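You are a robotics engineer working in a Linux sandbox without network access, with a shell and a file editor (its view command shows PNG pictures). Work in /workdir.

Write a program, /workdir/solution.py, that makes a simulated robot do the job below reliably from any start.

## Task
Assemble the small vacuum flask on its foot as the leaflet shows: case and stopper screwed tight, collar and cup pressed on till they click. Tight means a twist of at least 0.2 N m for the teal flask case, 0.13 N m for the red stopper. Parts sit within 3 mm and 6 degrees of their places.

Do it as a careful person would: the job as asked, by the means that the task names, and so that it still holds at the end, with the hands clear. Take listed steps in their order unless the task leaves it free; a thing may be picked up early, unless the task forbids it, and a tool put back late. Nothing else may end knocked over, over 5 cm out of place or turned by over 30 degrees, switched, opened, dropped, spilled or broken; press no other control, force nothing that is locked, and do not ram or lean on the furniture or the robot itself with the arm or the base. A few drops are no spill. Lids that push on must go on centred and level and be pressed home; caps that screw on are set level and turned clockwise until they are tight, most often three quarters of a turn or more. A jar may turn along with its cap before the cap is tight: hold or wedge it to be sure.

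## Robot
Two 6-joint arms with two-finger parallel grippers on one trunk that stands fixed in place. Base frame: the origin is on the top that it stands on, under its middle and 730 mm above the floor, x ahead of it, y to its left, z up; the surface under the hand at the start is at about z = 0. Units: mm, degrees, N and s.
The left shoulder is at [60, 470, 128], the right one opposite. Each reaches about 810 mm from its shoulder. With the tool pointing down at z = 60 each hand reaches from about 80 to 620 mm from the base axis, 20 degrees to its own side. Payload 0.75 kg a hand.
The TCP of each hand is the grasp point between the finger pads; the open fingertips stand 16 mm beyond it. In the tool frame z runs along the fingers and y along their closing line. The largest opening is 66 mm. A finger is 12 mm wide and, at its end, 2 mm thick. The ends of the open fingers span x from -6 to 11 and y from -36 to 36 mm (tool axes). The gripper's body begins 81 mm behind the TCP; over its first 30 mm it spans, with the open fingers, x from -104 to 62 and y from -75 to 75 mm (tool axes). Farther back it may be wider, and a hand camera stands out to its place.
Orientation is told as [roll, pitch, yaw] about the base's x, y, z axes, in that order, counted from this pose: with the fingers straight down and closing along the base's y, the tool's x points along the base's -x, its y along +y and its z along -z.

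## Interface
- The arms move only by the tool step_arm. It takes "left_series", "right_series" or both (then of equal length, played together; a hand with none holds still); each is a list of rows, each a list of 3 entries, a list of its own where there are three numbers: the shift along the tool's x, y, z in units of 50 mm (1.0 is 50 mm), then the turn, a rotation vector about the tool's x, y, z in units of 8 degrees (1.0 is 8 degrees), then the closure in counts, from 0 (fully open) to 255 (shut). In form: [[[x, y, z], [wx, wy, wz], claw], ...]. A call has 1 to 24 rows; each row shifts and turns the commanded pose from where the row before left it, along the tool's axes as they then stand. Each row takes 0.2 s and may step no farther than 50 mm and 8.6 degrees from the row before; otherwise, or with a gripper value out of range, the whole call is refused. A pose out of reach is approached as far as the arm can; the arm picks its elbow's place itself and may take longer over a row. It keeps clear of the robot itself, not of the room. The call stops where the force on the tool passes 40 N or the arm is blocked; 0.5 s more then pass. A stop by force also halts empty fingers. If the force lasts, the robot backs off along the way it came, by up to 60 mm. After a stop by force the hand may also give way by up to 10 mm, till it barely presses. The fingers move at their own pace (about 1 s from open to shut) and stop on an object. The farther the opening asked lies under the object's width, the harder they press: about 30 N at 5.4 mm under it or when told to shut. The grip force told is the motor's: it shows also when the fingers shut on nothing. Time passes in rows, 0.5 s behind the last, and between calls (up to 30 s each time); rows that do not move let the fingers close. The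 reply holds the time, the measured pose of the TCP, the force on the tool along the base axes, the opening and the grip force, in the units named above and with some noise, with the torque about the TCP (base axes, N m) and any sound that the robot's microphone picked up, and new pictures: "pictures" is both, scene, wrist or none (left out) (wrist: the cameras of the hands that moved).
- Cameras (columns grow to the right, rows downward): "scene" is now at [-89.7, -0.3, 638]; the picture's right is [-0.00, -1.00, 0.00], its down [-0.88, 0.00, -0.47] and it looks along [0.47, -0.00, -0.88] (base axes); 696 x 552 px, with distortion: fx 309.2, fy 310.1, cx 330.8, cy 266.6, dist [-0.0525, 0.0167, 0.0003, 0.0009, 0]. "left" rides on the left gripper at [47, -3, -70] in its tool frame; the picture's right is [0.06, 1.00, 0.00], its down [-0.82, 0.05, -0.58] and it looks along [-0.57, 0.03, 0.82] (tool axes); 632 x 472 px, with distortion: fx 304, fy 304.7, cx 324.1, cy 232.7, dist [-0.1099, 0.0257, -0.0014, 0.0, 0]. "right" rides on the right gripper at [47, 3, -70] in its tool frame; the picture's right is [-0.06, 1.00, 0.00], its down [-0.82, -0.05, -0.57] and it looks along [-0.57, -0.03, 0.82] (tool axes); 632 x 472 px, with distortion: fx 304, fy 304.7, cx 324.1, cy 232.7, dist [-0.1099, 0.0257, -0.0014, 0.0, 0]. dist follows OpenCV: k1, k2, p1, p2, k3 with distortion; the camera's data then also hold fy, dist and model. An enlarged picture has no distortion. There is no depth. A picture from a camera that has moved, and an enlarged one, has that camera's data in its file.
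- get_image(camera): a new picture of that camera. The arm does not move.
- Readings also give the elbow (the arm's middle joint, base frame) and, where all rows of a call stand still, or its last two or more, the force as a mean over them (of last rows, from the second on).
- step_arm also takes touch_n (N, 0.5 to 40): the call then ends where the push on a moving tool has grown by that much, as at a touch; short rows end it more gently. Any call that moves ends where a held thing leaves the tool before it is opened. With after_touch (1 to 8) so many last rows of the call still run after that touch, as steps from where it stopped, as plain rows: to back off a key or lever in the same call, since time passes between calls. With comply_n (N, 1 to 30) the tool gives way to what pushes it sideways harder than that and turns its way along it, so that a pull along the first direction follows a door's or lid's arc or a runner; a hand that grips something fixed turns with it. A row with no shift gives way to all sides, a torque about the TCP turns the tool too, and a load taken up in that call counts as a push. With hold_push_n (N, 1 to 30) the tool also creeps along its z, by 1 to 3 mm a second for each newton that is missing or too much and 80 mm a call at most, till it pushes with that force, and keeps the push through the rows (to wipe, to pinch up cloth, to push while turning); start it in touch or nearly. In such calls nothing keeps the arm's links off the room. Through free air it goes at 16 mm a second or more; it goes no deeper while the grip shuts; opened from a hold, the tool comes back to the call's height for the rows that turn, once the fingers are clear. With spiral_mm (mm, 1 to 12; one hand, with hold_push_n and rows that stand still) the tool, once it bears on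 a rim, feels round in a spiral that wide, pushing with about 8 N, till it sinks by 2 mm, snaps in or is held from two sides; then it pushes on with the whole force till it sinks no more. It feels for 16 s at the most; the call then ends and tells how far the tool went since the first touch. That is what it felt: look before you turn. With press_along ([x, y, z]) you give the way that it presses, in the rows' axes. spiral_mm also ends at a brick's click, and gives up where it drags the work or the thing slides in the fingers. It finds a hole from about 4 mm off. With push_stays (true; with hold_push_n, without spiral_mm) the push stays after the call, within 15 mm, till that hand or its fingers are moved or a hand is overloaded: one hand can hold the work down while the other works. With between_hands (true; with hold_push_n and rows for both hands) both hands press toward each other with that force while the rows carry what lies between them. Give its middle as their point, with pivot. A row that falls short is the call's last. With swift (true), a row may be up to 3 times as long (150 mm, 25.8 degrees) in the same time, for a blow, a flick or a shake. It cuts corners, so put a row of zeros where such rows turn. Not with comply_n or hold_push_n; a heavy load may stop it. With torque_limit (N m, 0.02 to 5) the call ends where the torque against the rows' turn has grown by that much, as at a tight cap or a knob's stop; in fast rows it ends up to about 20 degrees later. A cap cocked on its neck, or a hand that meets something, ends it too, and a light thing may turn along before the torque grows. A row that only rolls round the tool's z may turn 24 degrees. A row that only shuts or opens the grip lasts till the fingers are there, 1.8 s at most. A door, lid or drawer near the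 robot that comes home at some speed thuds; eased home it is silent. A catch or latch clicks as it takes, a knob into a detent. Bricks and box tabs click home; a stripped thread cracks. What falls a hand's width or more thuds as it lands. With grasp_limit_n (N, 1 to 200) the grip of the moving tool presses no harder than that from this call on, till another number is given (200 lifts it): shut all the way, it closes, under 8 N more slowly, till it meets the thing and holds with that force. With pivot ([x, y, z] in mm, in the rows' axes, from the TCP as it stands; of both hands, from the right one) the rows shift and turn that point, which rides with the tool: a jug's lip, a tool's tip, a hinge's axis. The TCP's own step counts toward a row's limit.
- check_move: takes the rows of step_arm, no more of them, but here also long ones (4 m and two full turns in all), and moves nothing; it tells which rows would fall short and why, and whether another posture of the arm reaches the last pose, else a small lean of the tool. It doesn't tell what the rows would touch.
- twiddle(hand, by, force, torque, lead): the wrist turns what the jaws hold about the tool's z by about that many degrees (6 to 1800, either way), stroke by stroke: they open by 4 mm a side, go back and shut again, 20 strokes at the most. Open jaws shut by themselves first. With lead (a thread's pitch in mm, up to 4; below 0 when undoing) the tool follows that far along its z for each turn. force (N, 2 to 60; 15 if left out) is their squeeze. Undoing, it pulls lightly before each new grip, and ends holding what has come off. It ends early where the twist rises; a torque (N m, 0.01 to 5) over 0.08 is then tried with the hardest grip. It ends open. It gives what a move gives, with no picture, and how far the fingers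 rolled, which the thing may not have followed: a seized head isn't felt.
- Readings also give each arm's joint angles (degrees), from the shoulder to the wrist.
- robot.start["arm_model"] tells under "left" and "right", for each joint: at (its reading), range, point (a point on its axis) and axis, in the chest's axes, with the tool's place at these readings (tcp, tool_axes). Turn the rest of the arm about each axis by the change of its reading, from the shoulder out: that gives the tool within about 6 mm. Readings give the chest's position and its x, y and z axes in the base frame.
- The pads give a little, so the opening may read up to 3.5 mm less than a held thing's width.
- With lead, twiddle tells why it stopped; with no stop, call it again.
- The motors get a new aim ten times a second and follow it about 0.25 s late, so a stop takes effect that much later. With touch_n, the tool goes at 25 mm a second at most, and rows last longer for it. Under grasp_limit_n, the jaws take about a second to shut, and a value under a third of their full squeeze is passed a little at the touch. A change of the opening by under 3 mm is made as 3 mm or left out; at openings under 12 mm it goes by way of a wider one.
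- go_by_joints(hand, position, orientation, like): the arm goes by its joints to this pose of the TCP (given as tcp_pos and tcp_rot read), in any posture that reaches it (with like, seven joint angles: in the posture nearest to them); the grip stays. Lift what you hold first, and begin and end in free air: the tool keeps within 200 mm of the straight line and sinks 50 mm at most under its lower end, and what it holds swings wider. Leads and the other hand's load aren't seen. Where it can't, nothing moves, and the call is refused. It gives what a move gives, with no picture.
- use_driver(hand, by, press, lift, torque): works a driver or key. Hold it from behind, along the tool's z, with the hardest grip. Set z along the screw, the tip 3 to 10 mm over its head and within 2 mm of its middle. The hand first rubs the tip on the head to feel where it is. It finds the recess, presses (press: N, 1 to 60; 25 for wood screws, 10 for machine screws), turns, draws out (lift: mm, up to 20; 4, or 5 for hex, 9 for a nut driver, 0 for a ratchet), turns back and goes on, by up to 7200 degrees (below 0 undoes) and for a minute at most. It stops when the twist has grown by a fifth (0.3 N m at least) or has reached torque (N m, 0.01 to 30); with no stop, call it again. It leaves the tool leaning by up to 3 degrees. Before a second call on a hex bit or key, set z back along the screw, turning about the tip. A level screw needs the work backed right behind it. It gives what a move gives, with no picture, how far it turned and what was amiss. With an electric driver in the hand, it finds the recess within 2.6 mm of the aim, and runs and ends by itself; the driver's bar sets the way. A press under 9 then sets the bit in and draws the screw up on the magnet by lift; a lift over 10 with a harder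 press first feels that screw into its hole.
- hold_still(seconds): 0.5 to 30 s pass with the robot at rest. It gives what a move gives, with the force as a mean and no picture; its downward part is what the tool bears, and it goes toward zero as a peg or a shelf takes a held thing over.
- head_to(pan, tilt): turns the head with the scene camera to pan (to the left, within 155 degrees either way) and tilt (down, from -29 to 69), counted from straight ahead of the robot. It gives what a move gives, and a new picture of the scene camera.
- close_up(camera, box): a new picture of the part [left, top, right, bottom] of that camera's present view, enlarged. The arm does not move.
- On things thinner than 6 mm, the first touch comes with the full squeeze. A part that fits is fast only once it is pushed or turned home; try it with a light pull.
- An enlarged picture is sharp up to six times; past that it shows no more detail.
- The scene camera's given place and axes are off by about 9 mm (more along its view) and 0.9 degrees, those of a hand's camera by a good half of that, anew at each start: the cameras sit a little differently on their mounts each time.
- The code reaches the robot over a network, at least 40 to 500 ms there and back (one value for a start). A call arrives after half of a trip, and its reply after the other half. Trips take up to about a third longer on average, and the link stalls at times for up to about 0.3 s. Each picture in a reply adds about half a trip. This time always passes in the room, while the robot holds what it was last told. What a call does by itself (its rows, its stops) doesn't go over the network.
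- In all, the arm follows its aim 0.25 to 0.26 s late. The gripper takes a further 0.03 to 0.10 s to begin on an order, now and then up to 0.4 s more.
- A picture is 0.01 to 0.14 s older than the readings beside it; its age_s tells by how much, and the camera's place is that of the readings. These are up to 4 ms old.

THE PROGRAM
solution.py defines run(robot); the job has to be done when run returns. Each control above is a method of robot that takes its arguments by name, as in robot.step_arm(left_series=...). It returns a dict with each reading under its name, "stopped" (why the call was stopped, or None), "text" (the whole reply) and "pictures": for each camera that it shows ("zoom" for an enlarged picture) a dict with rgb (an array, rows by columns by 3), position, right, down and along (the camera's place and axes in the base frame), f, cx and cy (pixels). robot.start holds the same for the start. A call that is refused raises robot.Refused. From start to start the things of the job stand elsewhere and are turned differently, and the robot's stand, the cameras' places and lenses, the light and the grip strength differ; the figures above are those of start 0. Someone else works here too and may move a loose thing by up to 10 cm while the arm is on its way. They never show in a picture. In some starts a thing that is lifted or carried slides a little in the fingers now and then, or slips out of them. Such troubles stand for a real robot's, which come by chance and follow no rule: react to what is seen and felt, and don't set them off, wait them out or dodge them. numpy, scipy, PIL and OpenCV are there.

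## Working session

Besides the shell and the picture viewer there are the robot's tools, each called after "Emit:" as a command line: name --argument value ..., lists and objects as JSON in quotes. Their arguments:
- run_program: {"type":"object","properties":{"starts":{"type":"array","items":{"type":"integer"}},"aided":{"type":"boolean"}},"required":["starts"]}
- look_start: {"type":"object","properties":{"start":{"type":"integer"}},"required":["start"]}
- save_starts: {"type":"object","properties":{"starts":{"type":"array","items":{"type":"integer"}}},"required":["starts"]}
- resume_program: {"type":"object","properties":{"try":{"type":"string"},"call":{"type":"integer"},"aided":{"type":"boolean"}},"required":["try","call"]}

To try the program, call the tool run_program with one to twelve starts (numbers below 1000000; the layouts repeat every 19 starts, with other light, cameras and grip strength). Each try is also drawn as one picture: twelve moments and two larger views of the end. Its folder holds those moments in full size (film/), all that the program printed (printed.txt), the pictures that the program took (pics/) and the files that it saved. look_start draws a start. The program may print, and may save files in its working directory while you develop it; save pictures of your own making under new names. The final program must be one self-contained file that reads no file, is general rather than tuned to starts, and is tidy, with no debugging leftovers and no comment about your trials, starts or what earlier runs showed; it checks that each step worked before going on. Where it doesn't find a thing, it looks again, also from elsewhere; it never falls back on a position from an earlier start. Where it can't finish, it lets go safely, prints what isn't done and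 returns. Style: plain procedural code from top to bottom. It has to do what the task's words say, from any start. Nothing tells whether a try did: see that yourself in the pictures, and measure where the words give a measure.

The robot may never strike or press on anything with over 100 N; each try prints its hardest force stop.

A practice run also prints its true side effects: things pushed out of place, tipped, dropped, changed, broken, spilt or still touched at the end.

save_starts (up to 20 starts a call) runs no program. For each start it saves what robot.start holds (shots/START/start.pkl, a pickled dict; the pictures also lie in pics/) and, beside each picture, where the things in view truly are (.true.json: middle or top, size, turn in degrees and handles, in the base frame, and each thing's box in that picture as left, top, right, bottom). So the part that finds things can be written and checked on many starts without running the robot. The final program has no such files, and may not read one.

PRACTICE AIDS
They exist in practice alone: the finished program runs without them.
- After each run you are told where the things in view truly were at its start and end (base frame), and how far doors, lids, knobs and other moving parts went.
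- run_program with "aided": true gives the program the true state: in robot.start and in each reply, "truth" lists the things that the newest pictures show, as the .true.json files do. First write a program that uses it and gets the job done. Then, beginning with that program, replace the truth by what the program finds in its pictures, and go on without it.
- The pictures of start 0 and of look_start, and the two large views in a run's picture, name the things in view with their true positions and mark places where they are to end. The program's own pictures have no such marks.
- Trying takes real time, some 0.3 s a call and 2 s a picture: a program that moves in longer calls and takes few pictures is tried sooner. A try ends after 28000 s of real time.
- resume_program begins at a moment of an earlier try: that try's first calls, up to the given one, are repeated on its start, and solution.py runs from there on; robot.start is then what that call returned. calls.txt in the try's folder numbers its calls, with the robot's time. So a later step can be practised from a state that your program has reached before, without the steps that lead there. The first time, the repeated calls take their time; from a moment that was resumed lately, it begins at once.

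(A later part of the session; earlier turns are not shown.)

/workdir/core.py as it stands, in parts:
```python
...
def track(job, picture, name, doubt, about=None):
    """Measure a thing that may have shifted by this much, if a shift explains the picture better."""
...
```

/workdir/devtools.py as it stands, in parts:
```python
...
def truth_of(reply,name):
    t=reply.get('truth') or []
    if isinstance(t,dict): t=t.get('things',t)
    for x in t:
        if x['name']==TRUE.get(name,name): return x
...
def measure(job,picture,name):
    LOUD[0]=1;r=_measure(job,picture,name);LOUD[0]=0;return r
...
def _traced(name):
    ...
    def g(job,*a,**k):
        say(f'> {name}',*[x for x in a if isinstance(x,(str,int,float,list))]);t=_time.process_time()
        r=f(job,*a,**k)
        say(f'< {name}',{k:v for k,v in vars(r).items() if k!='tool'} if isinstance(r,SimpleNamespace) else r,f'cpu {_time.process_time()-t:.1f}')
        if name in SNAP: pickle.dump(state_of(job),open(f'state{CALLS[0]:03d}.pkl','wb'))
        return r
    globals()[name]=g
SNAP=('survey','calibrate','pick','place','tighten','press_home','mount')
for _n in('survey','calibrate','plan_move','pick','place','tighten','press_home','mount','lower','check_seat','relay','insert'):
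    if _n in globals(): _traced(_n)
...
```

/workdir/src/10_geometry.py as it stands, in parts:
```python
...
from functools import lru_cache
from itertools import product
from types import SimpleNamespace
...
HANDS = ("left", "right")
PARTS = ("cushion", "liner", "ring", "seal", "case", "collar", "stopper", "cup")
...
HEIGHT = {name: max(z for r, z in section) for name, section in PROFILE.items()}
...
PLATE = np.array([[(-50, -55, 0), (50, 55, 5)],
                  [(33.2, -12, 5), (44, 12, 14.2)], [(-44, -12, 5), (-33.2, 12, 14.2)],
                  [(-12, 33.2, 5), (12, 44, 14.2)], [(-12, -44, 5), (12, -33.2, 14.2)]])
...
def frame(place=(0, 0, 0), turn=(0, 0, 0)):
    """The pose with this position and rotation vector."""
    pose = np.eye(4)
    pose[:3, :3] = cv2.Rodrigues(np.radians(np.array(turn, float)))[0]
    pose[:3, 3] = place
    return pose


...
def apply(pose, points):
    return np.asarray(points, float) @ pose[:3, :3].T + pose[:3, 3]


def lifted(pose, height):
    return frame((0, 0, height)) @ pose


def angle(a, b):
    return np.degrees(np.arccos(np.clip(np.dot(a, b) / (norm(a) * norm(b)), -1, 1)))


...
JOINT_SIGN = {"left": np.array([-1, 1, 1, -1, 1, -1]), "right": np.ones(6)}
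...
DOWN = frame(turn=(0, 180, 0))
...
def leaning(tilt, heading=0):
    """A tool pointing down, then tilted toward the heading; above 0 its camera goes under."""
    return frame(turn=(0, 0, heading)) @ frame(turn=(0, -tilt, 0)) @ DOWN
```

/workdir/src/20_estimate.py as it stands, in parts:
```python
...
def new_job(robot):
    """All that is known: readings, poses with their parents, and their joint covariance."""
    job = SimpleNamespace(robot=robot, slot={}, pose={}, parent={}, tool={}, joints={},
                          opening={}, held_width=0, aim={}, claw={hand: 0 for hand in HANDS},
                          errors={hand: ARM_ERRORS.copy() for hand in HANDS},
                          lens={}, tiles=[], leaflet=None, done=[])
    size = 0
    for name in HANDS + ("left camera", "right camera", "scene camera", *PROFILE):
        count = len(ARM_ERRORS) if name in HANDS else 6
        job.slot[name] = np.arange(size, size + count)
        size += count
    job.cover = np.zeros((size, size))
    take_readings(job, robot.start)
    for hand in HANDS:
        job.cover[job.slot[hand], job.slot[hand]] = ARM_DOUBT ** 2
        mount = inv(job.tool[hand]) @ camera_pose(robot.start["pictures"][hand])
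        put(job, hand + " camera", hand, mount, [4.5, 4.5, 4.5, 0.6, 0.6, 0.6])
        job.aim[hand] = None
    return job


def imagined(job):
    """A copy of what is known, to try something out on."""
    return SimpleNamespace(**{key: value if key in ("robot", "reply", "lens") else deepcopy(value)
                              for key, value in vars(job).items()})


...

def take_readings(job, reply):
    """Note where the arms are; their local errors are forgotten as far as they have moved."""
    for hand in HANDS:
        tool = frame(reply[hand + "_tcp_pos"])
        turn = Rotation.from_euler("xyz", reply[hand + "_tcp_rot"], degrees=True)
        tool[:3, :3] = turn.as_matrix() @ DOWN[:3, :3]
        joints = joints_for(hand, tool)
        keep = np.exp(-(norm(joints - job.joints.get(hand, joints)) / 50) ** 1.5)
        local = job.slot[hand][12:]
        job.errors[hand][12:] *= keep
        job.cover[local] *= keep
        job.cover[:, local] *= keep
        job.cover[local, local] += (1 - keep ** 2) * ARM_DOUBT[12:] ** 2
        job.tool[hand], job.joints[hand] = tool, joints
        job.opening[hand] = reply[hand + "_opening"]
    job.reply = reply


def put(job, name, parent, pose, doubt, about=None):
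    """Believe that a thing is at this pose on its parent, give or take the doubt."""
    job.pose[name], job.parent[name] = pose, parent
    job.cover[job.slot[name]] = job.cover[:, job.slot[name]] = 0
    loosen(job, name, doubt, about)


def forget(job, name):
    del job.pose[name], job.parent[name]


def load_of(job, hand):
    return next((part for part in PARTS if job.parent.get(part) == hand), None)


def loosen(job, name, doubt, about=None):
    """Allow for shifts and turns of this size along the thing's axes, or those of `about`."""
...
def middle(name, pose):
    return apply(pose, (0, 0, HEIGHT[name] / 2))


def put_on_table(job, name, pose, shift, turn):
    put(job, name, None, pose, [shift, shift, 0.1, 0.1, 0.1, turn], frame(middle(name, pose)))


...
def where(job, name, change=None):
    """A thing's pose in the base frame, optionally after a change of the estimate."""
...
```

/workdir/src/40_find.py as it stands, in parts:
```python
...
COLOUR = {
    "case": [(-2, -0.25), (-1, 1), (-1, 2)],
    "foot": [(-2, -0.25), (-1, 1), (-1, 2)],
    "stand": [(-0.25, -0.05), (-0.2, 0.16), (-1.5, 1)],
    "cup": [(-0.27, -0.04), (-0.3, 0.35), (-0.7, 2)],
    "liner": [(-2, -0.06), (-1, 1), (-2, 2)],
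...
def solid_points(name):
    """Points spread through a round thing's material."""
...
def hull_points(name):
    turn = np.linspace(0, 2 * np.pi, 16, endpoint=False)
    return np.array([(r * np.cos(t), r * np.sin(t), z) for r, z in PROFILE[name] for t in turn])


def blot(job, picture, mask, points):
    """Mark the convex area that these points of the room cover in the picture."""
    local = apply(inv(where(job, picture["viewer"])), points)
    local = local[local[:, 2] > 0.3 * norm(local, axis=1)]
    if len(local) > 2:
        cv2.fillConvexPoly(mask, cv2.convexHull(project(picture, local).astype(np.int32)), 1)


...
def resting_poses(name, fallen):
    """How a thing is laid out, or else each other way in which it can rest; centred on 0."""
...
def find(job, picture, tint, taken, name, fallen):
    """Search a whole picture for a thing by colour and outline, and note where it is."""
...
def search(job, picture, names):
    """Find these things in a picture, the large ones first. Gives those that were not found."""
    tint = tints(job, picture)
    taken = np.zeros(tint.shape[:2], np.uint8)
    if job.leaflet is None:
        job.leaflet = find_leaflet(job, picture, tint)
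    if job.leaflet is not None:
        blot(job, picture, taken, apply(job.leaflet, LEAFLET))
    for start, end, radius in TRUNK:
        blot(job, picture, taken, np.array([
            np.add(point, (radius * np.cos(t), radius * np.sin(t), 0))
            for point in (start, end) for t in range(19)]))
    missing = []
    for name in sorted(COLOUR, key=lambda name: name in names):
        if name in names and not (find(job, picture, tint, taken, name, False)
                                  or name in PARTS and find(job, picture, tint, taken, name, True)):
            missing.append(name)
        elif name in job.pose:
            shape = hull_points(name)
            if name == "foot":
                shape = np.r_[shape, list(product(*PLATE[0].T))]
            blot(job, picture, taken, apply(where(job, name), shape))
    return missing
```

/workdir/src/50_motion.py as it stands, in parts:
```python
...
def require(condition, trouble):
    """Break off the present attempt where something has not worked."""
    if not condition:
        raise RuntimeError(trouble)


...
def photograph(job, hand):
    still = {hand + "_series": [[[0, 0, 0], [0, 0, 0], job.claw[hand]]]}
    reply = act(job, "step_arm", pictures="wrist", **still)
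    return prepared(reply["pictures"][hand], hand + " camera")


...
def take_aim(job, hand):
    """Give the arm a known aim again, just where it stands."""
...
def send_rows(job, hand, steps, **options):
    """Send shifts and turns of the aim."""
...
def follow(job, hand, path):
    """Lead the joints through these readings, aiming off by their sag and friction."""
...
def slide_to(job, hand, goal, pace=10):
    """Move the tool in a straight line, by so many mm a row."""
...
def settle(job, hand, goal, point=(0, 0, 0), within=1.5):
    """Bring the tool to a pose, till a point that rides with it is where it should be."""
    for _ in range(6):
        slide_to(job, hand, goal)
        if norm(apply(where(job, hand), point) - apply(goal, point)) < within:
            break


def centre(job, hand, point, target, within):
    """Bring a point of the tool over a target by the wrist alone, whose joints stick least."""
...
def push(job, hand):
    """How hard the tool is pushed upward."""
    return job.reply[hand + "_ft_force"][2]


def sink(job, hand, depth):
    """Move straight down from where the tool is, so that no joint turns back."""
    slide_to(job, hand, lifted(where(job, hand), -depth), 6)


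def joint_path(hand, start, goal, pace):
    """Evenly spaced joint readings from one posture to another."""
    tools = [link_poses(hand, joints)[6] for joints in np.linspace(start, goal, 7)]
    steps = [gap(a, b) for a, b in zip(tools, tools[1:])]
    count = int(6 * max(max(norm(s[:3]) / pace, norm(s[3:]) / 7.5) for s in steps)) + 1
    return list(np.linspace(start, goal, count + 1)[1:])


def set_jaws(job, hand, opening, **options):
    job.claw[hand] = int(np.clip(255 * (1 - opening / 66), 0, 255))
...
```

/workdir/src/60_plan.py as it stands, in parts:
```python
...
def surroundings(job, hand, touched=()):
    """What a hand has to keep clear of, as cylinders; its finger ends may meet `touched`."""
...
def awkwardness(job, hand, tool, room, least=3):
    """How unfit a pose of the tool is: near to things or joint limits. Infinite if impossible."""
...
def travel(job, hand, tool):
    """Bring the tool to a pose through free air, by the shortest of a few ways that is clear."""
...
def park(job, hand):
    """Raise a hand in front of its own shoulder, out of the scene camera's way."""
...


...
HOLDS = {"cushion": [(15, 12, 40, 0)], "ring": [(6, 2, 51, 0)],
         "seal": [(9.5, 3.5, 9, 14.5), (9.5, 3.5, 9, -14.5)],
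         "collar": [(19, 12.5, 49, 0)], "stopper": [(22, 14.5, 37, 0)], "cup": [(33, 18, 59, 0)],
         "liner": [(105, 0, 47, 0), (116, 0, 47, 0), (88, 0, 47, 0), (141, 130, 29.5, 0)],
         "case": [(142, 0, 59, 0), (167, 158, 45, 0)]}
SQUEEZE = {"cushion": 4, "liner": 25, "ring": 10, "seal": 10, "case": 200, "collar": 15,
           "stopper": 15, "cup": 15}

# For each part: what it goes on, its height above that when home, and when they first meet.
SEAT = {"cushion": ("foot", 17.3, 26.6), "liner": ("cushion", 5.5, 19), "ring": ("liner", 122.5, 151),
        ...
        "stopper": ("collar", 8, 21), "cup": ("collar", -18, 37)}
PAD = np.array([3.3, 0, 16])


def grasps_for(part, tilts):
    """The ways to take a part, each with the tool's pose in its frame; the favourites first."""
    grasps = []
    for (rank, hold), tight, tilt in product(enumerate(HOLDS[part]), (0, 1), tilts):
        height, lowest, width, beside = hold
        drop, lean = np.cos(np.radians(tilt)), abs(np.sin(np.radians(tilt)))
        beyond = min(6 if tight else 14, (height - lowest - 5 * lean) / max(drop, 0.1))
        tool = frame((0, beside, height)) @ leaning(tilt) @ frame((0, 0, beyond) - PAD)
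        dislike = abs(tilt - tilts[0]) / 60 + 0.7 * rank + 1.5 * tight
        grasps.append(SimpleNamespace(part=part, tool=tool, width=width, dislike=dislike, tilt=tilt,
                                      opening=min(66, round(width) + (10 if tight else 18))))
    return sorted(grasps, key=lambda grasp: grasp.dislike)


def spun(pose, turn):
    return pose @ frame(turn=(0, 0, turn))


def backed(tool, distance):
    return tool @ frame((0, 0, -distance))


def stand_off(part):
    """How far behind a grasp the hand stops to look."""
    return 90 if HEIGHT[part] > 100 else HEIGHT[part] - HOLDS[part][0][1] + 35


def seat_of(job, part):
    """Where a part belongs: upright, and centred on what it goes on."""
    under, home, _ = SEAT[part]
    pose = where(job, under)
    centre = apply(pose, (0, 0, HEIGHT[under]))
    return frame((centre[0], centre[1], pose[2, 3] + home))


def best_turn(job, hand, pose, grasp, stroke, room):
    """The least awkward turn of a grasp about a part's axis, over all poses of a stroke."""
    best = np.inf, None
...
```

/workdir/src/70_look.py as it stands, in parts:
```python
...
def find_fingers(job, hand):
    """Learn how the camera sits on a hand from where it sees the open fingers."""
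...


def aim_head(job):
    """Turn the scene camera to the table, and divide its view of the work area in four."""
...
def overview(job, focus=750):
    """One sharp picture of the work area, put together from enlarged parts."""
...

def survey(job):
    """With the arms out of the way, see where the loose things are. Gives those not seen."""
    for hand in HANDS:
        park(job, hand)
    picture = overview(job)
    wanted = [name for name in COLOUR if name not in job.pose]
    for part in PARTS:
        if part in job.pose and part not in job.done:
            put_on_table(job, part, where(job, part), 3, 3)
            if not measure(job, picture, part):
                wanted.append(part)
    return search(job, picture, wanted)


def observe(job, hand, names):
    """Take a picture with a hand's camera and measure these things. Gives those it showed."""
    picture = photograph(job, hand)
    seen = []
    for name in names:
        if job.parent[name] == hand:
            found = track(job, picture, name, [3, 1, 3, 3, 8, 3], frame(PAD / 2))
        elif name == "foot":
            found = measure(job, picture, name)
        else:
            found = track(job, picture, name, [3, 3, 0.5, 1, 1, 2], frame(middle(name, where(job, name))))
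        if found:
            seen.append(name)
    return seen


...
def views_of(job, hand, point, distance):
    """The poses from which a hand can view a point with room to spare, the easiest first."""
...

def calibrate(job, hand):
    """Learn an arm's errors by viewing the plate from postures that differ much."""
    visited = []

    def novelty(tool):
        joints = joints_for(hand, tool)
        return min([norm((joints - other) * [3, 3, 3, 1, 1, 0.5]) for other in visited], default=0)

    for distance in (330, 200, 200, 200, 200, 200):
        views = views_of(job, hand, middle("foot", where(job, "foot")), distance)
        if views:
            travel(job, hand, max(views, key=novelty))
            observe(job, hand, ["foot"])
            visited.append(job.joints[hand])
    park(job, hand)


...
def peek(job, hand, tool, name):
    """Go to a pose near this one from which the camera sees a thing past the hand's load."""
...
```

```bash
cd /workdir && python3 - <<'E'
p='src/20_estimate.py';s=open(p).read()
s=s.replace('lens={}, tiles=[], leaflet=None, done=[])','lens={}, tiles=[], leaflet=None, calibrated=[], done=[], failed=[], heard="")')
open(p,'w').write(s)

p='src/50_motion.py';s=open(p).read()
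s=s.replace('''    take_readings(job, reply)
    for hand in HANDS:
        part = load_of''','''    take_readings(job, reply)
    job.heard += reply.get("heard") or ""
    for hand in HANDS:
        part = load_of''')
open(p,'w').write(s)

p='src/60_plan.py';s=open(p).read()
s=s[:s.index('# For each part: what it goes on')]
s+='''PAD = np.array([3.3, 0, 16])

# For each part: what it goes on, its height on that when it is home, and how much higher it
# is when it rests there loosely and when the two first meet.
SEAT = {"cushion": ("foot", 17.3, 0, 9.3), "liner": ("cushion", 5.5, 0, 13.5),
        "ring": ("liner", 122.5, 0, 28.5), "seal": ("liner", 143, 0, 8),
        "case": ("foot", 18, 8, 160), "collar": ("case", 165, 1.3, 11),
        "stopper": ("collar", 6.5, 10, 14.5), "cup": ("collar", -17, 1.5, 53)}


def seat_of(job, part):
    """Where a part belongs: upright, and centred on what it goes on."""
    under, home, _, _ = SEAT[part]
    pose = where(job, under)
    x, y, _ = apply(pose, (0, 0, HEIGHT[under]))
    return frame((x, y, pose[2, 3] + home))


def grasps_for(part, fallen):
    """The ways to take a part, each with the tool's pose in the part's frame."""
    if HEIGHT[part] > 100:
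        tilts = (-70, -50, -60, -80, -90, -100, -30, 0, 60, 70, 80, 90)
    else:
        tilts = (10, 0, *(side * tilt for tilt in range(20, 101 if fallen else 51, 10) for side in (1, -1)))
    for (rank, hold), tight, tilt in product(enumerate(HOLDS[part]), (0, 1), tilts):
        height, lowest, width, beside = hold
        drop, lean = np.cos(np.radians(tilt)), abs(np.sin(np.radians(tilt)))
        beyond = min(6 if tight else 14, (height - lowest - 5 * lean) / max(drop, 0.1))
        tool = frame((0, beside, height)) @ leaning(tilt) @ frame((0, 0, beyond) - PAD)
        yield SimpleNamespace(part=part, tool=tool, width=width, tilt=tilt,
                              opening=min(66, round(width) + (10 if tight else 18)),
                              cost=abs(tilt - tilts[0]) / 60 + 0.7 * rank + 1.5 * tight)


def spun(pose, turn):
    return pose @ frame(turn=(0, 0, turn))


def backed(tool, distance):
    return tool @ frame((0, 0, -distance))


def stand_off(part):
    """How far behind a grasp the hand stops to look."""
    return 90 if HEIGHT[part] > 100 else HEIGHT[part] - HOLDS[part][0][1] + 35


def on_stack(job, part, pose):
    return norm((pose - seat_of(job, part))[:2, 3]) < 15 and pose[2, 3] > 12


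def rise(job, part, pose):
    """How far a part has to be lifted from a pose to be free."""
    if on_stack(job, part, pose):
        return max(10, seat_of(job, part)[2, 3] + SEAT[part][3] + 15 - pose[2, 3])
    return 35


def room_at(job, hand, part, pose):
    """The surroundings of an empty hand that works on a part in this pose."""
    trial = imagined(job)
    put(trial, part, None, pose, np.zeros(6))
    return surroundings(trial, hand, [part, "foot", *job.done] if on_stack(job, part, pose) else [part])


def best_turn(job, hand, pose, grip, room, back, up):
    """The least awkward turn of a grip about a part's axis, allowing for drawing back and lifting."""
    best = np.inf, None
    for turn in range(0, 360, 10):
        tool, cost = spun(pose, turn) @ grip, 0
        if abs(pose[2, 2]) < 0.9:
            cost = 4 * abs(tool[2, 1]) if tool[2, 2] < -0.4 else np.inf
        for other in (tool, backed(tool, back), lifted(tool, up)):
            if cost < best[0]:
                cost += awkwardness(job, hand, other, room) / 2
        if cost < best[0]:
            best = cost, turn
    return best


def ways_to_take(job, part):
    """The grasps, with hand and turn, that reach a part where it rests; the best first."""
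    pose, ways = where(job, part), []
    for hand in HANDS:
        room = room_at(job, hand, part, pose)
        for grasp in grasps_for(part, pose[2, 2] < 0.9):
            room.opening = grasp.opening
            cost, turn = best_turn(job, hand, pose, grasp.tool, room, stand_off(part), rise(job, part, pose))
            if turn is not None:
                grasp.hand, grasp.turn = hand, turn
                grasp.cost += cost + sum((part, hand) == (name, used) and abs(tilt - grasp.tilt) < 15
                                         for name, used, tilt in job.failed)
                ways.append(grasp)
    return sorted(ways, key=lambda grasp: grasp.cost)


def best_way(job, part, ways, goal):
    """The one of these grasps by which a part is best set down at the goal, if any."""
    rooms = {hand: room_at(job, hand, part, goal) for hand in HANDS}
    best = np.inf, None
    for grasp in ways:
        if grasp.cost < best[0]:
            rooms[grasp.hand].opening = grasp.opening
            cost, _ = best_turn(job, grasp.hand, goal, grasp.tool, rooms[grasp.hand], 45, rise(job, part, goal))
            if grasp.cost + cost < best[0]:
                best = grasp.cost + cost, grasp
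    return best[1]


def spare_places(job, part):
    """Poses in which a part can be laid out with room around it, those in easy reach first."""
    rest = resting_poses(part, False)[0]
    others = [apply(where(job, name), solid_points(name))
              for name in PROFILE if name in job.pose and name != part]
    others = np.vstack(others + [apply(where(job, "foot"), list(product(*PLATE[0].T)))])
    side = np.sign(where(job, part)[1, 3])
    places = sorted(product(range(180, 421, 40), range(-360, 361, 40), [0]),
                    key=lambda place: norm(np.subtract(place, (300, 220 * side, 0))))
    for place, turn in product(places, range(0, 360, 45) if HEIGHT[part] > 100 else [0]):
        pose = frame(place, (0, 0, turn)) @ rest
        apart = apply(pose, solid_points(part))[:, None, :2] - others[:, :2]
        if norm(apart, axis=2).min() > 50:
            yield pose


def serves(job, part, place):
    """Whether a part that was laid out there could be brought to its seat."""
    trial = imagined(job)
    put(trial, part, None, place, np.zeros(6))
    return best_way(trial, part, ways_to_take(trial, part), seat_of(job, part)) is not None


def plan_move(job, part):
    """A grasp and a goal for a part: its seat, or else a place from which that can be reached."""
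    ways = ways_to_take(job, part)
    require(ways, f"neither hand can take the {part} where it lies")
    grasp = best_way(job, part, ways, seat_of(job, part))
    if grasp:
        return grasp, None
    for place in islice(spare_places(job, part), 60):
        grasp = best_way(job, part, ways[:40], place)
        if grasp and serves(job, part, place):
            return grasp, place
    raise RuntimeError(f"the {part} can't be brought to its seat from how it lies")


def from_above(job, part, depth, opening):
    """A grasp straight down a part's axis, with the fingertips this far below its top."""
    pose = where(job, part)
    tool = frame((0, 0, HEIGHT[part] - depth)) @ DOWN @ frame((0, 0, -PAD[2]))
    (cost, turn), hand = min((best_turn(job, hand, pose, tool, room_at(job, hand, part, pose), 50, 0), hand)
                             for hand in HANDS)
    require(cost < np.inf, f"neither hand reaches the {part} from above")
    return SimpleNamespace(part=part, tool=tool, tilt=0, opening=opening, hand=hand, turn=turn)
'''
s=s.replace('''    (cost, turn), hand = min((best_turn(job, hand, pose, tool, room_at(job, hand, part, pose), 50, 0), hand)
                             for hand in HANDS)
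''','''    turns = {hand: best_turn(job, hand, pose, tool, room_at(job, hand, part, pose), 50, 0)
             for hand in HANDS}
    hand = min(HANDS, key=lambda hand: turns[hand][0])
    cost, turn = turns[hand]
''')
s=s.replace('''"stopper": 15, "cup": 15}

PAD''','''"stopper": 15, "cup": 15}
PAD''')
open(p,'w').write(s)

p='src/10_geometry.py';s=open(p).read()
s=s.replace('from itertools import product','from itertools import islice, product')
open(p,'w').write(s)

p='src/70_look.py';s=open(p).read()
old=s[s.index('def survey('):s.index('def observe(')]
new='''def survey(job):
    """See from the head whether the stack still stands, and where the loose things are."""
    picture = overview(job)
    while job.done and not (track(job, picture, job.done[-1], [2, 2, 1, 1, 1, 0])
                            or seen_closely(job, job.done[-1])):
        print(f"The {job.done[-1]} has left its place.")
        forget(job, job.done.pop())
    wanted = [name for name in COLOUR if name not in job.pose]
    for part in PARTS:
        if part in job.pose and part not in job.done:
            put_on_table(job, part, where(job, part), 3, 3)
            if not measure(job, picture, part):
                wanted.append(part)
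    search(job, picture, wanted)


'''
s=s.replace(old,new)
s=s.replace('''def calibrate(job, hand):''','''def seen_closely(job, name):
    """Whether a hand's camera shows a thing where it is believed to be."""
    for hand in HANDS:
        for tool in views_of(job, hand, apply(where(job, name), (0, 0, HEIGHT[name])), 170)[:1]:
            travel(job, hand, tool)
            seen = observe(job, hand, [name])
            park(job, hand)
            if seen:
                return True
    return False


def hunt(job, name):
    """Search the table with the hands' cameras for a thing that the head does not see."""
    for x, y in product((400, 250, 80), (0, 200, -200, 400, -400)):
        hand = HANDS[y < 0 or y == 0 and x == 250]
        for tool in views_of(job, hand, (x, y, 0), 380)[:1]:
            set_jaws(job, hand, 66)
            travel(job, hand, tool)
            search(job, photograph(job, hand), [name])
            park(job, hand)
        if name in job.pose:
            return
    raise RuntimeError(f"the {name} is nowhere to be seen")


def calibrate(job, hand):''')
s=s.replace('''            observe(job, hand, ["foot"])
            visited.append(job.joints[hand])
    park(job, hand)
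''','''            if observe(job, hand, ["foot"]):
                visited.append(job.joints[hand])
    park(job, hand)
    require(len(visited) > 2, f"the {hand} camera did not make out the plate")
    job.calibrated.append(hand)
''')
open(p,'w').write(s)

p='src/40_find.py';s=open(p).read()
s=s.replace('''    """Find these things in a picture, the large ones first. Gives those that were not found."""''','''    """Find these things in a picture, the large ones first."""''')
old=s[s.index('    missing = []'):]
new='''    for name in sorted(COLOUR, key=lambda name: name in names):
        found = name not in names or find(job, picture, tint, taken, name, False)
        if (found or name in PARTS and find(job, picture, tint, taken, name, True)) and name in job.pose:
            shape = hull_points(name)
            if name == "foot":
                shape = np.r_[shape, list(product(*PLATE[0].T))]
            blot(job, picture, taken, apply(where(job, name), shape))


'''
s=s.replace(old,new)
open(p,'w').write(s)
E
cat > src/80_steps.py <<'E'
# ---------------------------------------------------------------- taking and placing

def approach(job, grasp, far):
    """Bring the open fingers round a part, looking at it twice on the way."""
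    hand, part = grasp.hand, grasp.part

    def tool():
        return spun(where(job, part), grasp.turn) @ grasp.tool

    def look():
        if not observe(job, hand, [part]):
            job.failed.append((part, hand, grasp.tilt))
            if not on_stack(job, part, where(job, part)):
                forget(job, part)
            raise RuntimeError(f"the {part} is not where it was")

    set_jaws(job, hand, grasp.opening)
    travel(job, hand, backed(tool(), far))
    loosen(job, part, [2, 2, 0, 0, 0, 1], frame(middle(part, where(job, part))))
    look()
    settle(job, hand, backed(tool(), far - 22), within=2.5)
    look()
    slide_to(job, hand, lifted(tool(), 1.5))
    settle(job, hand, tool(), within=1.2)


def pick(job, grasp):
    """Take a part from where it rests and lift it."""
    hand, part = grasp.hand, grasp.part
    approach(job, grasp, stand_off(part))
    set_jaws(job, hand, 0, grasp_limit_n=SQUEEZE[part])
    job.held_width = job.opening[hand]
    require(0.7 * grasp.width < job.held_width < grasp.width + 3, f"the fingers missed the {part}")
    up = rise(job, part, where(job, part))
    held = inv(where(job, hand)) @ spun(where(job, part), grasp.turn)
    held[1, 3] -= apply(held, grasp.tool[:3, 3])[1]
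    put(job, part, hand, held, [0.5, 0.5, 0.4, 1, 1, 1.5], frame(PAD / 2))
    observe(job, hand, [part])
    slide_to(job, hand, lifted(where(job, hand), up))
    require(observe(job, hand, [part]), f"the {part} sits badly in the fingers")


def release(job, hand, opening):
    """Let go of what a hand holds, and draw the fingers back from it."""
    part = load_of(job, hand)
    if part:
        put(job, part, None, where(job, part), [1, 1, 1, 1.5, 1.5, 0.1])
    set_jaws(job, hand, opening)
    slide_to(job, hand, backed(where(job, hand), 45))


def turn_at(job, grasp, goal):
    """The turn about its axis with which the held part is best set down at a goal, if any."""
    room = room_at(job, grasp.hand, grasp.part, goal)
    room.opening = grasp.opening
    return best_turn(job, grasp.hand, goal, inv(job.pose[grasp.part]), room, 45,
                     rise(job, grasp.part, goal))[1]


def lower(job, hand, part, goal, height, within):
    """Lower a held part to this height over a goal, or till it bears. Gives the height left."""

    def left():
        return where(job, part)[2, 3] - goal[2, 3]

    stalls = 0
    for _ in range(30):
        if left() < height + 0.7 or stalls == 2 or push(job, hand) > 9:
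            break
        if not stalls and left() > SEAT[part][2] + 3:
            centre(job, hand, job.pose[part][:3, 3], goal[:3, 3], within)
        before = left()
        sink(job, hand, np.clip((before - height) / 4, np.clip(before - height, 1.5, 3), 12))
        stalls = stalls + 1 if before - left() < 1 and push(job, hand) > 2.5 else 0
    return left()


def lay_out(job, grasp, places):
    """Set a held part down at the first of these places on the table that the hand reaches."""
    hand, part = grasp.hand, grasp.part
    for place in places:
        turn = turn_at(job, grasp, place)
        if turn is not None:
            tool = spun(place, turn) @ inv(job.pose[part])
            travel(job, hand, lifted(tool, 30))
            observe(job, hand, [part])
            lower(job, hand, part, place, -1, 10)
            release(job, hand, grasp.opening)
            put_on_table(job, part, place, 4, 4)
            return
    raise RuntimeError(f"there is no place to put the {part} down")


def insert(job, grasp):
    """Bring a held part into its seat and let go of it."""
    hand, part = grasp.hand, grasp.part
    _, _, loose, free = SEAT[part]
    turn = turn_at(job, grasp, seat_of(job, part))
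    require(turn is not None, f"the {part} can't be brought to its seat as it is held")

    def tool(height):
        return lifted(spun(seat_of(job, part), turn) @ inv(job.pose[part]), height)

    def look():
        seen = observe(job, hand, [part, "foot", *job.done[-2:]])
        require(part in seen, f"the {part} sits badly in the fingers")
        return seen

    def down(height, within):
        return lower(job, hand, part, seat_of(job, part), height, within)

    top = ["foot", *job.done][-1]
    for _ in range(3):
        peek(job, hand, tool(free + 5), top)
        require({"foot", *job.done[-2:]} & set(look()), f"the {top} is not where it was")
        travel(job, hand, tool(free + 20))
        settle(job, hand, tool(free + 13), job.pose[part][:3, 3], 2.5)
        down(free + 5, 1.2)
        look()
        if angle(where(job, part)[:3, 2], (0, 0, 1)) > 2.5:
            settle(job, hand, tool(free + 8), job.pose[part][:3, 3], 2.5)
        down(free + 1.5, 0.8)
        centre(job, hand, job.pose[part][:3, 3], seat_of(job, part)[:3, 3], 0.5 if HEIGHT[part] < 100 else 1)
        if part == "case" and down(110, 1.5) < 115:
            look()
            slide_to(job, hand, tool(25), 8)
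            look()
        if down(loose - 1, 1.2) < loose + 5.5:
            release(job, hand, grasp.opening)
            inspect(job, hand, part, loose)
            return
        slide_to(job, hand, lifted(where(job, hand), rise(job, part, where(job, part))))
    raise RuntimeError(f"the {part} does not go into its seat")


def is_seated(job, part, height):
    """Whether a part is level, centred and no higher than this over its seat."""
    pose = where(job, part)
    x, y, z = (pose - seat_of(job, part))[:3, 3]
    return np.hypot(x, y) < 2.5 and z < height + 2.8 and angle(pose[:3, 2], (0, 0, 1)) < 4.5


def inspect(job, hand, part, height):
    """See that a part which was let go of rests in its seat, at about this height."""
    under = SEAT[part][0]
    picture = photograph(job, hand)
    measure(job, picture, "foot")
    expected = inv(where(job, under)) @ lifted(seat_of(job, part), height)
    put(job, part, under, expected, [0.7, 0.7, 1.2, 1, 1, 0.1])
    if not track(job, picture, part, [3, 3, 4, 8, 8, 0], frame(middle(part, where(job, part)))):
        require(seen_closely(job, part), f"the {part} is not in its seat")
    require(is_seated(job, part, height), f"the {part} sits askew")


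# ---------------------------------------------------------------- making fast

# For the screwed parts: the jaws' opening, their squeeze, and the twist (N m) to end at.
SCREWED = {"case": (62, 28, 0.3), "stopper": (55, 22, 0.18)}
# For the pressed parts: the opening at which both fingertips stand on them.
PRESSED = {"collar": 36, "cup": 20}


def turn_down(job, hand, by, pace, torque):
    """Turn what the fingers hold clockwise under a light push. True where the twist ended it."""
    for _ in range(0, by, 20 * pace):
        send_rows(job, hand, [np.array([0, 0, 0, 0, 0, pace])] * 20, hold_push_n=3, torque_limit=torque)
        if job.reply["stopped"]:
            return "torque" in job.reply["stopped"]
    return False


def tighten(job, part):
    """Screw a part down, stroke by stroke, till its twist stops the wrist."""
    opening, squeeze, torque = SCREWED[part]
    grasp = from_above(job, part, 11, opening)
    hand = grasp.hand
    park(job, HANDS[hand == "left"])
    approach(job, grasp, 50)
    for _ in range(7):
        joints = job.joints[hand]
        follow(job, hand, joint_path(hand, joints, np.r_[joints[:5], -160 * JOINT_SIGN[hand][5]], 35))
        loosen(job, part, [0.5, 0.5, 3, 0.3, 0.3, 0])
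        observe(job, hand, ["foot", part])
        axes = where(job, hand)
        heading = np.degrees(np.arctan2(-axes[0, 1], axes[1, 1]))
        settle(job, hand, frame(where(job, part)[:3, 3], (0, 0, heading)) @ grasp.tool, within=1.2)
        set_jaws(job, hand, 0, grasp_limit_n=squeeze)
        require(job.opening[hand] > opening - 25, f"the fingers missed the {part}")
        tight = turn_down(job, hand, 300, 5, torque)
        if tight and part == "stopper": TEST(job,hand,part,torque)
        else: tight = tight and turn_down(job, hand, 10, 1, torque)
        take_aim(job, hand)
        set_jaws(job, hand, opening)
        if tight:
            break
    release(job, hand, opening)
    require(tight, f"the {part} does not get tight")
    inspect(job, hand, part, 0)


def press_home(job, part):
    """Press on a part with both fingertips, harder and harder, till it clicks."""
    grasp = from_above(job, part, -4, PRESSED[part])
    hand = grasp.hand
    park(job, HANDS[hand == "left"])
    approach(job, grasp, 45)
    for force in (8, 16, 23, 30):
        send_rows(job, hand, [np.zeros(6)] * 10, hold_push_n=force)
        if "snap" in job.heard:
            break
    take_aim(job, hand)
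    slide_to(job, hand, backed(where(job, hand), 10))
    release(job, hand, 60)
    require("snap" in job.heard, f"the {part} did not click")
    inspect(job, hand, part, 0)


# ---------------------------------------------------------------- the job

def mount(job, part):
    """Take one step toward having a part home on the stack, and note it when it is."""
    if not is_seated(job, part, SEAT[part][2]):
        job.grasp, place = plan_move(job, part)
        job.heard = ""
        pick(job, job.grasp)
        if place is not None:
            lay_out(job, job.grasp, [place, *spare_places(job, part)])
            return
        insert(job, job.grasp)
    elif not seen_closely(job, part):
        forget(job, part)
        raise RuntimeError(f"the {part} is not in its seat")
    if part in SCREWED:
        tighten(job, part)
    if part in PRESSED:
        press_home(job, part)
    job.done.append(part)


def clear_hands(job):
    """Put down what is held, open what is shut, and take both hands out of the way."""
    for hand in HANDS:
        part = load_of(job, hand)
        if part:
            pose = where(job, part)
            if on_stack(job, part, pose):
                slide_to(job, hand, lifted(where(job, hand), rise(job, part, pose)))
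            lay_out(job, job.grasp, spare_places(job, part))
        elif job.claw[hand] == 255 and job.opening[hand] > 3:
            release(job, hand, job.opening[hand] + 12)
        park(job, hand)


def run(robot):
    job = new_job(robot)
    for hand in HANDS:
        find_fingers(job, hand)
    aim_head(job)
    troubles = 0
    for _ in range(40):
        try:
            clear_hands(job)
            if troubles > 12:
                break
            survey(job)
            if len(job.done) == len(PARTS):
                print("The flask is assembled.")
                return
            if "foot" not in job.pose:
                hunt(job, "foot")
            for hand in HANDS:
                if hand not in job.calibrated:
                    calibrate(job, hand)
            part = PARTS[len(job.done)]
            if part not in job.pose:
                hunt(job, part)
            mount(job, part)
        except (RuntimeError, robot.Refused) as trouble:
            print(f"Trouble: {trouble}.")
            troubles += 1
    print("Not done: " + ", ".join(PARTS[len(job.done):]) + ".")
E
python3 - <<'E'
p='/workdir/devtools.py';s=open(p).read()
s=s.replace("for _n in('survey','calibrate','plan_move','pick','place','tighten','press_home','mount','lower','check_seat','relay','insert'):","for _n in('survey','calibrate','plan_move','pick','tighten','press_home','mount','lower','lay_out','insert','inspect','hunt','seen_closely'):")
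s=s.replace("SNAP=('survey','calibrate','pick','place','tighten','press_home','mount')","SNAP=('survey',)")
s=s.replace("""        say(f'< {name}',{k:v for k,v in vars(r).items() if k!='tool'} if isinstance(r,SimpleNamespace) else r,f'cpu {_time.process_time()-t:.1f}')""","""        say(f'< {name}',({k:v for k,v in vars(r[0]).items() if k!='tool'},None if r[1] is None else r[1][:3,3]) if name=='plan_move' else r,f'cpu {_time.process_time()-t:.1f}')""")
s+='''
_print=print
def say(*a):
    with open('dev.txt','a') as f: _print(*a,file=f)
def print(*a):
    say('!!',*a);_print(f'#{CALLS[0]}',*a)
_is_seated=is_seated
def is_seated(job,part,height):
    r=_is_seated(job,part,height);t=truth_of(job.reply,part)
    if on_stack(job,part,where(job,part)): say('SEATED',part,height,r,(where(job,part)-seat_of(job,part))[:3,3].round(1),round(angle(where(job,part)[:3,2],(0,0,1)),1),t and (t['centre'],t['tilt']))
    return r
'''
open(p,'w').write(s)
E
cat > /tmp/p4.py <<'E'
def TEST(job,hand,part,torque):
    def t():
        r=job.reply;say('  TQ j6',job.joints[hand][5].round(1),'Fz',r[hand+'_ft_force'][2],'Tz',r[hand+'_torque'][2],[(x['yaw']) for x in [truth_of(r,n) for n in('stopper','collar','case')] if x])
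    take_aim(job,hand);photograph(job,hand);t()
    for k in range(16):
        send_rows(job,hand,[np.array([0,0,0,0,0,1])]);t()
    for k in range(12):
        send_rows(job,hand,[np.array([0,0,0,0,0,-1])]);t()
    for k in range(16):
        send_rows(job,hand,[np.array([0,0,0,0,0,1])]);t()
E
./build.sh devtools.py /tmp/p4.py
```

```text
(no output)
```

Emit:
run_program --starts '[0,1,2,3]' --aided true

```text
start 0: the program ran to its end; ended at 375 s after 239 calls; force stops 0; side effects: none; picture: runs/028_start0/film.png
truly, at the start (base frame, mm): black liner cushion middle [226.0, 178.0, 10.0], turned -175.0 degrees; silvered glass liner middle [260.0, 303.0, 24.0], turned 67.0 degrees; orange shoulder ring middle [93.0, 129.0, 7.0], turned -72.0 degrees; white mouth seal middle [108.0, 38.0, 6.0], turned -49.0 degrees; teal flask case middle [379.0, -123.0, 24.0], turned -6.0 degrees; cream pouring collar middle [251.0, -195.0, 11.0], turned -10.0 degrees; red stopper middle [420.0, 24.0, 15.0], turned -72.0 degrees; cream cup middle [272.0, -320.0, 29.0], turned -162.0 degrees; flask foot middle [250.0, 30.0, 16.0], turned -90.0 degrees; flask leaflet middle [575.0, -8.0, 133.0], turned -89.0 degrees
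truly, at the end (base frame, mm): black liner cushion middle [226.0, 178.0, 10.0], turned -175.0 degrees; silvered glass liner middle [260.0, 303.0, 24.0], turned 67.0 degrees; orange shoulder ring middle [93.0, 129.0, 7.0], turned -72.0 degrees; white mouth seal middle [108.0, 38.0, 6.0], turned -49.0 degrees; teal flask case middle [379.0, -123.0, 24.0], turned -6.0 degrees; cream pouring collar middle [251.0, -195.0, 11.0], turned -10.0 degrees; red stopper middle [420.0, 24.0, 15.0], turned -72.0 degrees; cream cup middle [272.0, -320.0, 29.0], turned -162.0 degrees; burnt flower die middle [220.0, 640.0, 16.0], turned -90.0 degrees; silver foil guide middle [260.0, 820.0, 40.0], turned -90.0 degrees; new flower die middle [260.0, 820.0, 32.0], turned -90.0 degrees; black die frame middle [260.0, 820.0, 29.0], turned -90.0 degrees
#23 Trouble: the left camera did not make out the plate.
#41 Trouble: the left camera did not make out the plate.
#59 Trouble: the left camera did not make out the plate.
#77 Trouble: the left camera did not make out the plate.
#95 Trouble: the left camera did not make out the plate.
#113 Trouble: the left camera did not make out the plate.
#131 Trouble: the left camera did not make out the plate.
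#149 Trouble: the left camera did not make out the plate.
#167 Trouble: the left camera did not make out the plate.
#185 Trouble: the left camera did not make out the plate.
#203 Trouble: the left camera did not make out the plate.
#221 Trouble: the left camera did not make out the plate.
#239 Trouble: the left camera did not make out the plate.
#239 Not done: cushion, liner, ring, seal, case, collar, stopper, cup.

start 1: the program crashed; ended at 1010 s after 591 calls; force stops 0; side effects: none; picture: runs/028_start1/film.png
truly, at the start (base frame, mm): black liner cushion middle [110.0, 10.0, 10.0], turned -40.0 degrees; silvered glass liner middle [177.0, -197.0, 24.0], turned 69.0 degrees; orange shoulder ring middle [405.0, 88.0, 7.0], turned -3.0 degrees; white mouth seal middle [275.0, 54.0, 6.0], turned 91.0 degrees; teal flask case middle [357.0, -205.0, 24.0], turned 160.0 degrees; cream pouring collar middle [220.0, 121.0, 11.0], turned -83.0 degrees; red stopper middle [121.0, -99.0, 15.0], turned 75.0 degrees; cream cup middle [199.0, -399.0, 29.0], turned -149.0 degrees; flask foot middle [250.0, -20.0, 16.0], turned -90.0 degrees; flask leaflet middle [574.0, -20.0, 133.0], turned -90.0 degrees
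truly, at the end (base frame, mm): teal flask case middle [255.0, -10.0, 105.0], turned -118.0 degrees; cream cup middle [250.0, -20.0, 195.0], turned -168.0 degrees; burnt flower die middle [220.0, 590.0, 16.0], turned -90.0 degrees; silver foil guide middle [260.0, 770.0, 40.0], turned -90.0 degrees; new flower die middle [260.0, 770.0, 32.0], turned -90.0 degrees; black die frame middle [260.0, 770.0, 29.0], turned -90.0 degrees
#346 Trouble: neither hand reaches the collar from above.
#516 Trouble: the cup slipped out of the fingers.
#573 Trouble: neither hand reaches the cup from above.
#584 The stopper has left its place.
#590 The collar has left its place.
Traceback (most recent call last):
  File "solution.py", line 1614, in run
    survey(job)
    ~~~~~~^^^^^
  File "solution.py", line 1695, in g
    r=f(job,*a,**k)
  File "solution.py", line 1236, in survey
    while job.done and not (track(job, picture, job.done[-1], [2, 2, 1, 1, 1, 0])
                            ~~~~~^^^^^^^^^^^^^^^^^^^^^^^^^^^^^^^^^^^^^^^^^^^^^^^^
  File "solution.py", line 581, in track
    if match(trial, picture, name).share > match(job, picture, name).share + 0.05:
       ~~~~~^^^^^^^^^^^^^^^^^^^^^^
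  File "solution.py", line 1657, in match
    fit=_match(job,picture,name)
  File "solution.py", line 541, in match
    poses = {other: where(job, other) for other in (*HANDS, *job.pose)}
                    ~~~~~^^^^^^^^^^^^
  File "solution.py", line 280, in where
    return where(job, job.parent[name], change) @ nudged(job.pose[name], own)
           ~~~~~^^^^^^^^^^^^^^^^^^^^^^^^^^^^^^^
  File "solution.py", line 280, in where
    return where(job, job.parent[name], change) @ nudged(job.pose[name], own)
                      ~~~~~~~~~~^^^^^^
KeyError: 'collar'

start 2: the program ran to its end; ended at 1206 s after 672 calls; force stops 0; side effects: none; picture: runs/028_start2/film.png
truly, at the start (base frame, mm): black liner cushion middle [62.0, 321.0, 10.0], turned 40.0 degrees; silvered glass liner middle [9.0, 139.0, 24.0], turned -155.0 degrees; orange shoulder ring middle [241.0, 352.0, 7.0], turned 143.0 degrees; white mouth seal middle [378.0, 136.0, 6.0], turned -18.0 degrees; teal flask case middle [299.0, -254.0, 24.0], turned 91.0 degrees; cream pouring collar middle [310.0, 26.0, 11.0], turned -71.0 degrees; red stopper middle [225.0, -119.0, 15.0], turned 145.0 degrees; cream cup middle [48.0, -263.0, 29.0], turned 99.0 degrees; flask foot middle [200.0, 30.0, 16.0], turned -90.0 degrees; flask leaflet middle [524.0, 30.0, 133.0], turned -90.0 degrees; burnt flower die middle [170.0, 640.0, 16.0], turned -90.0 degrees
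truly, at the end (base frame, mm): teal flask case middle [204.0, 41.0, 105.0], turned -107.0 degrees; cream pouring collar middle [200.0, 30.0, 193.0], turned -76.0 degrees; red stopper middle [200.0, 30.0, 203.0], turned 85.0 degrees; cream cup middle [385.0, 123.0, 29.0], turned 134.0 degrees; burnt flower die middle [170.0, 640.0, 16.0], turned -90.0 degrees; silver foil guide middle [210.0, 820.0, 40.0], turned -90.0 degrees; black die frame middle [210.0, 820.0, 29.0], turned -90.0 degrees
#120 Trouble: the fingers missed the ring.
#249 Trouble: neither hand reaches the case from above.
#404 Trouble: neither hand reaches the stopper from above.
#535 Trouble: the cup slipped out of the fingers.
#548 Trouble: the cup is not where it was.
#556 Trouble: the cup is not where it was.
#564 Trouble: the cup is not where it was.
#573 Trouble: the cup is not where it was.
#582 Trouble: the cup is not where it was.
#591 Trouble: the cup is not where it was.
#652 Trouble: the cup does not go into its seat.
#667 Trouble: neither hand can take the cup where it lies.
#671 Trouble: neither hand can take the cup where it lies.
#671 Not done: cup.

start 3: the program ran to its end; ended at 718 s after 407 calls; force stops 0; side effects: none; picture: runs/028_start3/film.png
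truly, at the start (base frame, mm): black liner cushion middle [441.0, 0.0, 10.0], turned 153.0 degrees; silvered glass liner middle [157.0, 26.0, 24.0], turned 130.0 degrees; orange shoulder ring middle [323.0, 281.0, 7.0], turned -17.0 degrees; white mouth seal middle [294.0, 174.0, 6.0], turned -106.0 degrees; teal flask case middle [326.0, -213.0, 24.0], turned -159.0 degrees; cream pouring collar middle [200.0, 219.0, 11.0], turned 97.0 degrees; red stopper middle [448.0, -101.0, 15.0], turned -56.0 degrees; cream cup middle [174.0, -213.0, 29.0], turned 31.0 degrees; flask foot middle [300.0, 30.0, 16.0], turned -90.0 degrees; flask leaflet middle [595.0, -4.0, 133.0], turned -90.0 degrees
truly, at the end (base frame, mm): white mouth seal middle [300.0, 29.0, 172.0], turned -142.0 degrees; teal flask case middle [307.0, 39.0, 105.0], turned -129.0 degrees; cream pouring collar middle [300.0, 30.0, 194.0], turned -176.0 degrees; red stopper middle [448.0, -101.0, 15.0], turned -56.0 degrees; cream cup middle [174.0, -213.0, 29.0], turned 31.0 degrees; burnt flower die middle [270.0, 640.0, 16.0], turned -90.0 degrees; silver foil guide middle [310.0, 820.0, 40.0], turned -90.0 degrees; black die frame middle [310.0, 820.0, 29.0], turned -90.0 degrees
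#233 Trouble: neither hand reaches the case from above.
#303 Trouble: the collar is not where it was.
#336 Trouble: neither hand reaches the collar from above.
#344 Trouble: neither hand reaches the collar from above.
#351 Trouble: neither hand reaches the collar from above.
#358 Trouble: neither hand reaches the collar from above.
#365 Trouble: neither hand reaches the collar from above.
#372 Trouble: neither hand reaches the collar from above.
#379 Trouble: neither hand reaches the collar from above.
#386 Trouble: neither hand reaches the collar from above.
#393 Trouble: neither hand reaches the collar from above.
#400 Trouble: neither hand reaches the collar from above.
#407 Trouble: neither hand reaches the collar from above.
#407 Not done: collar, stopper, cup.
```

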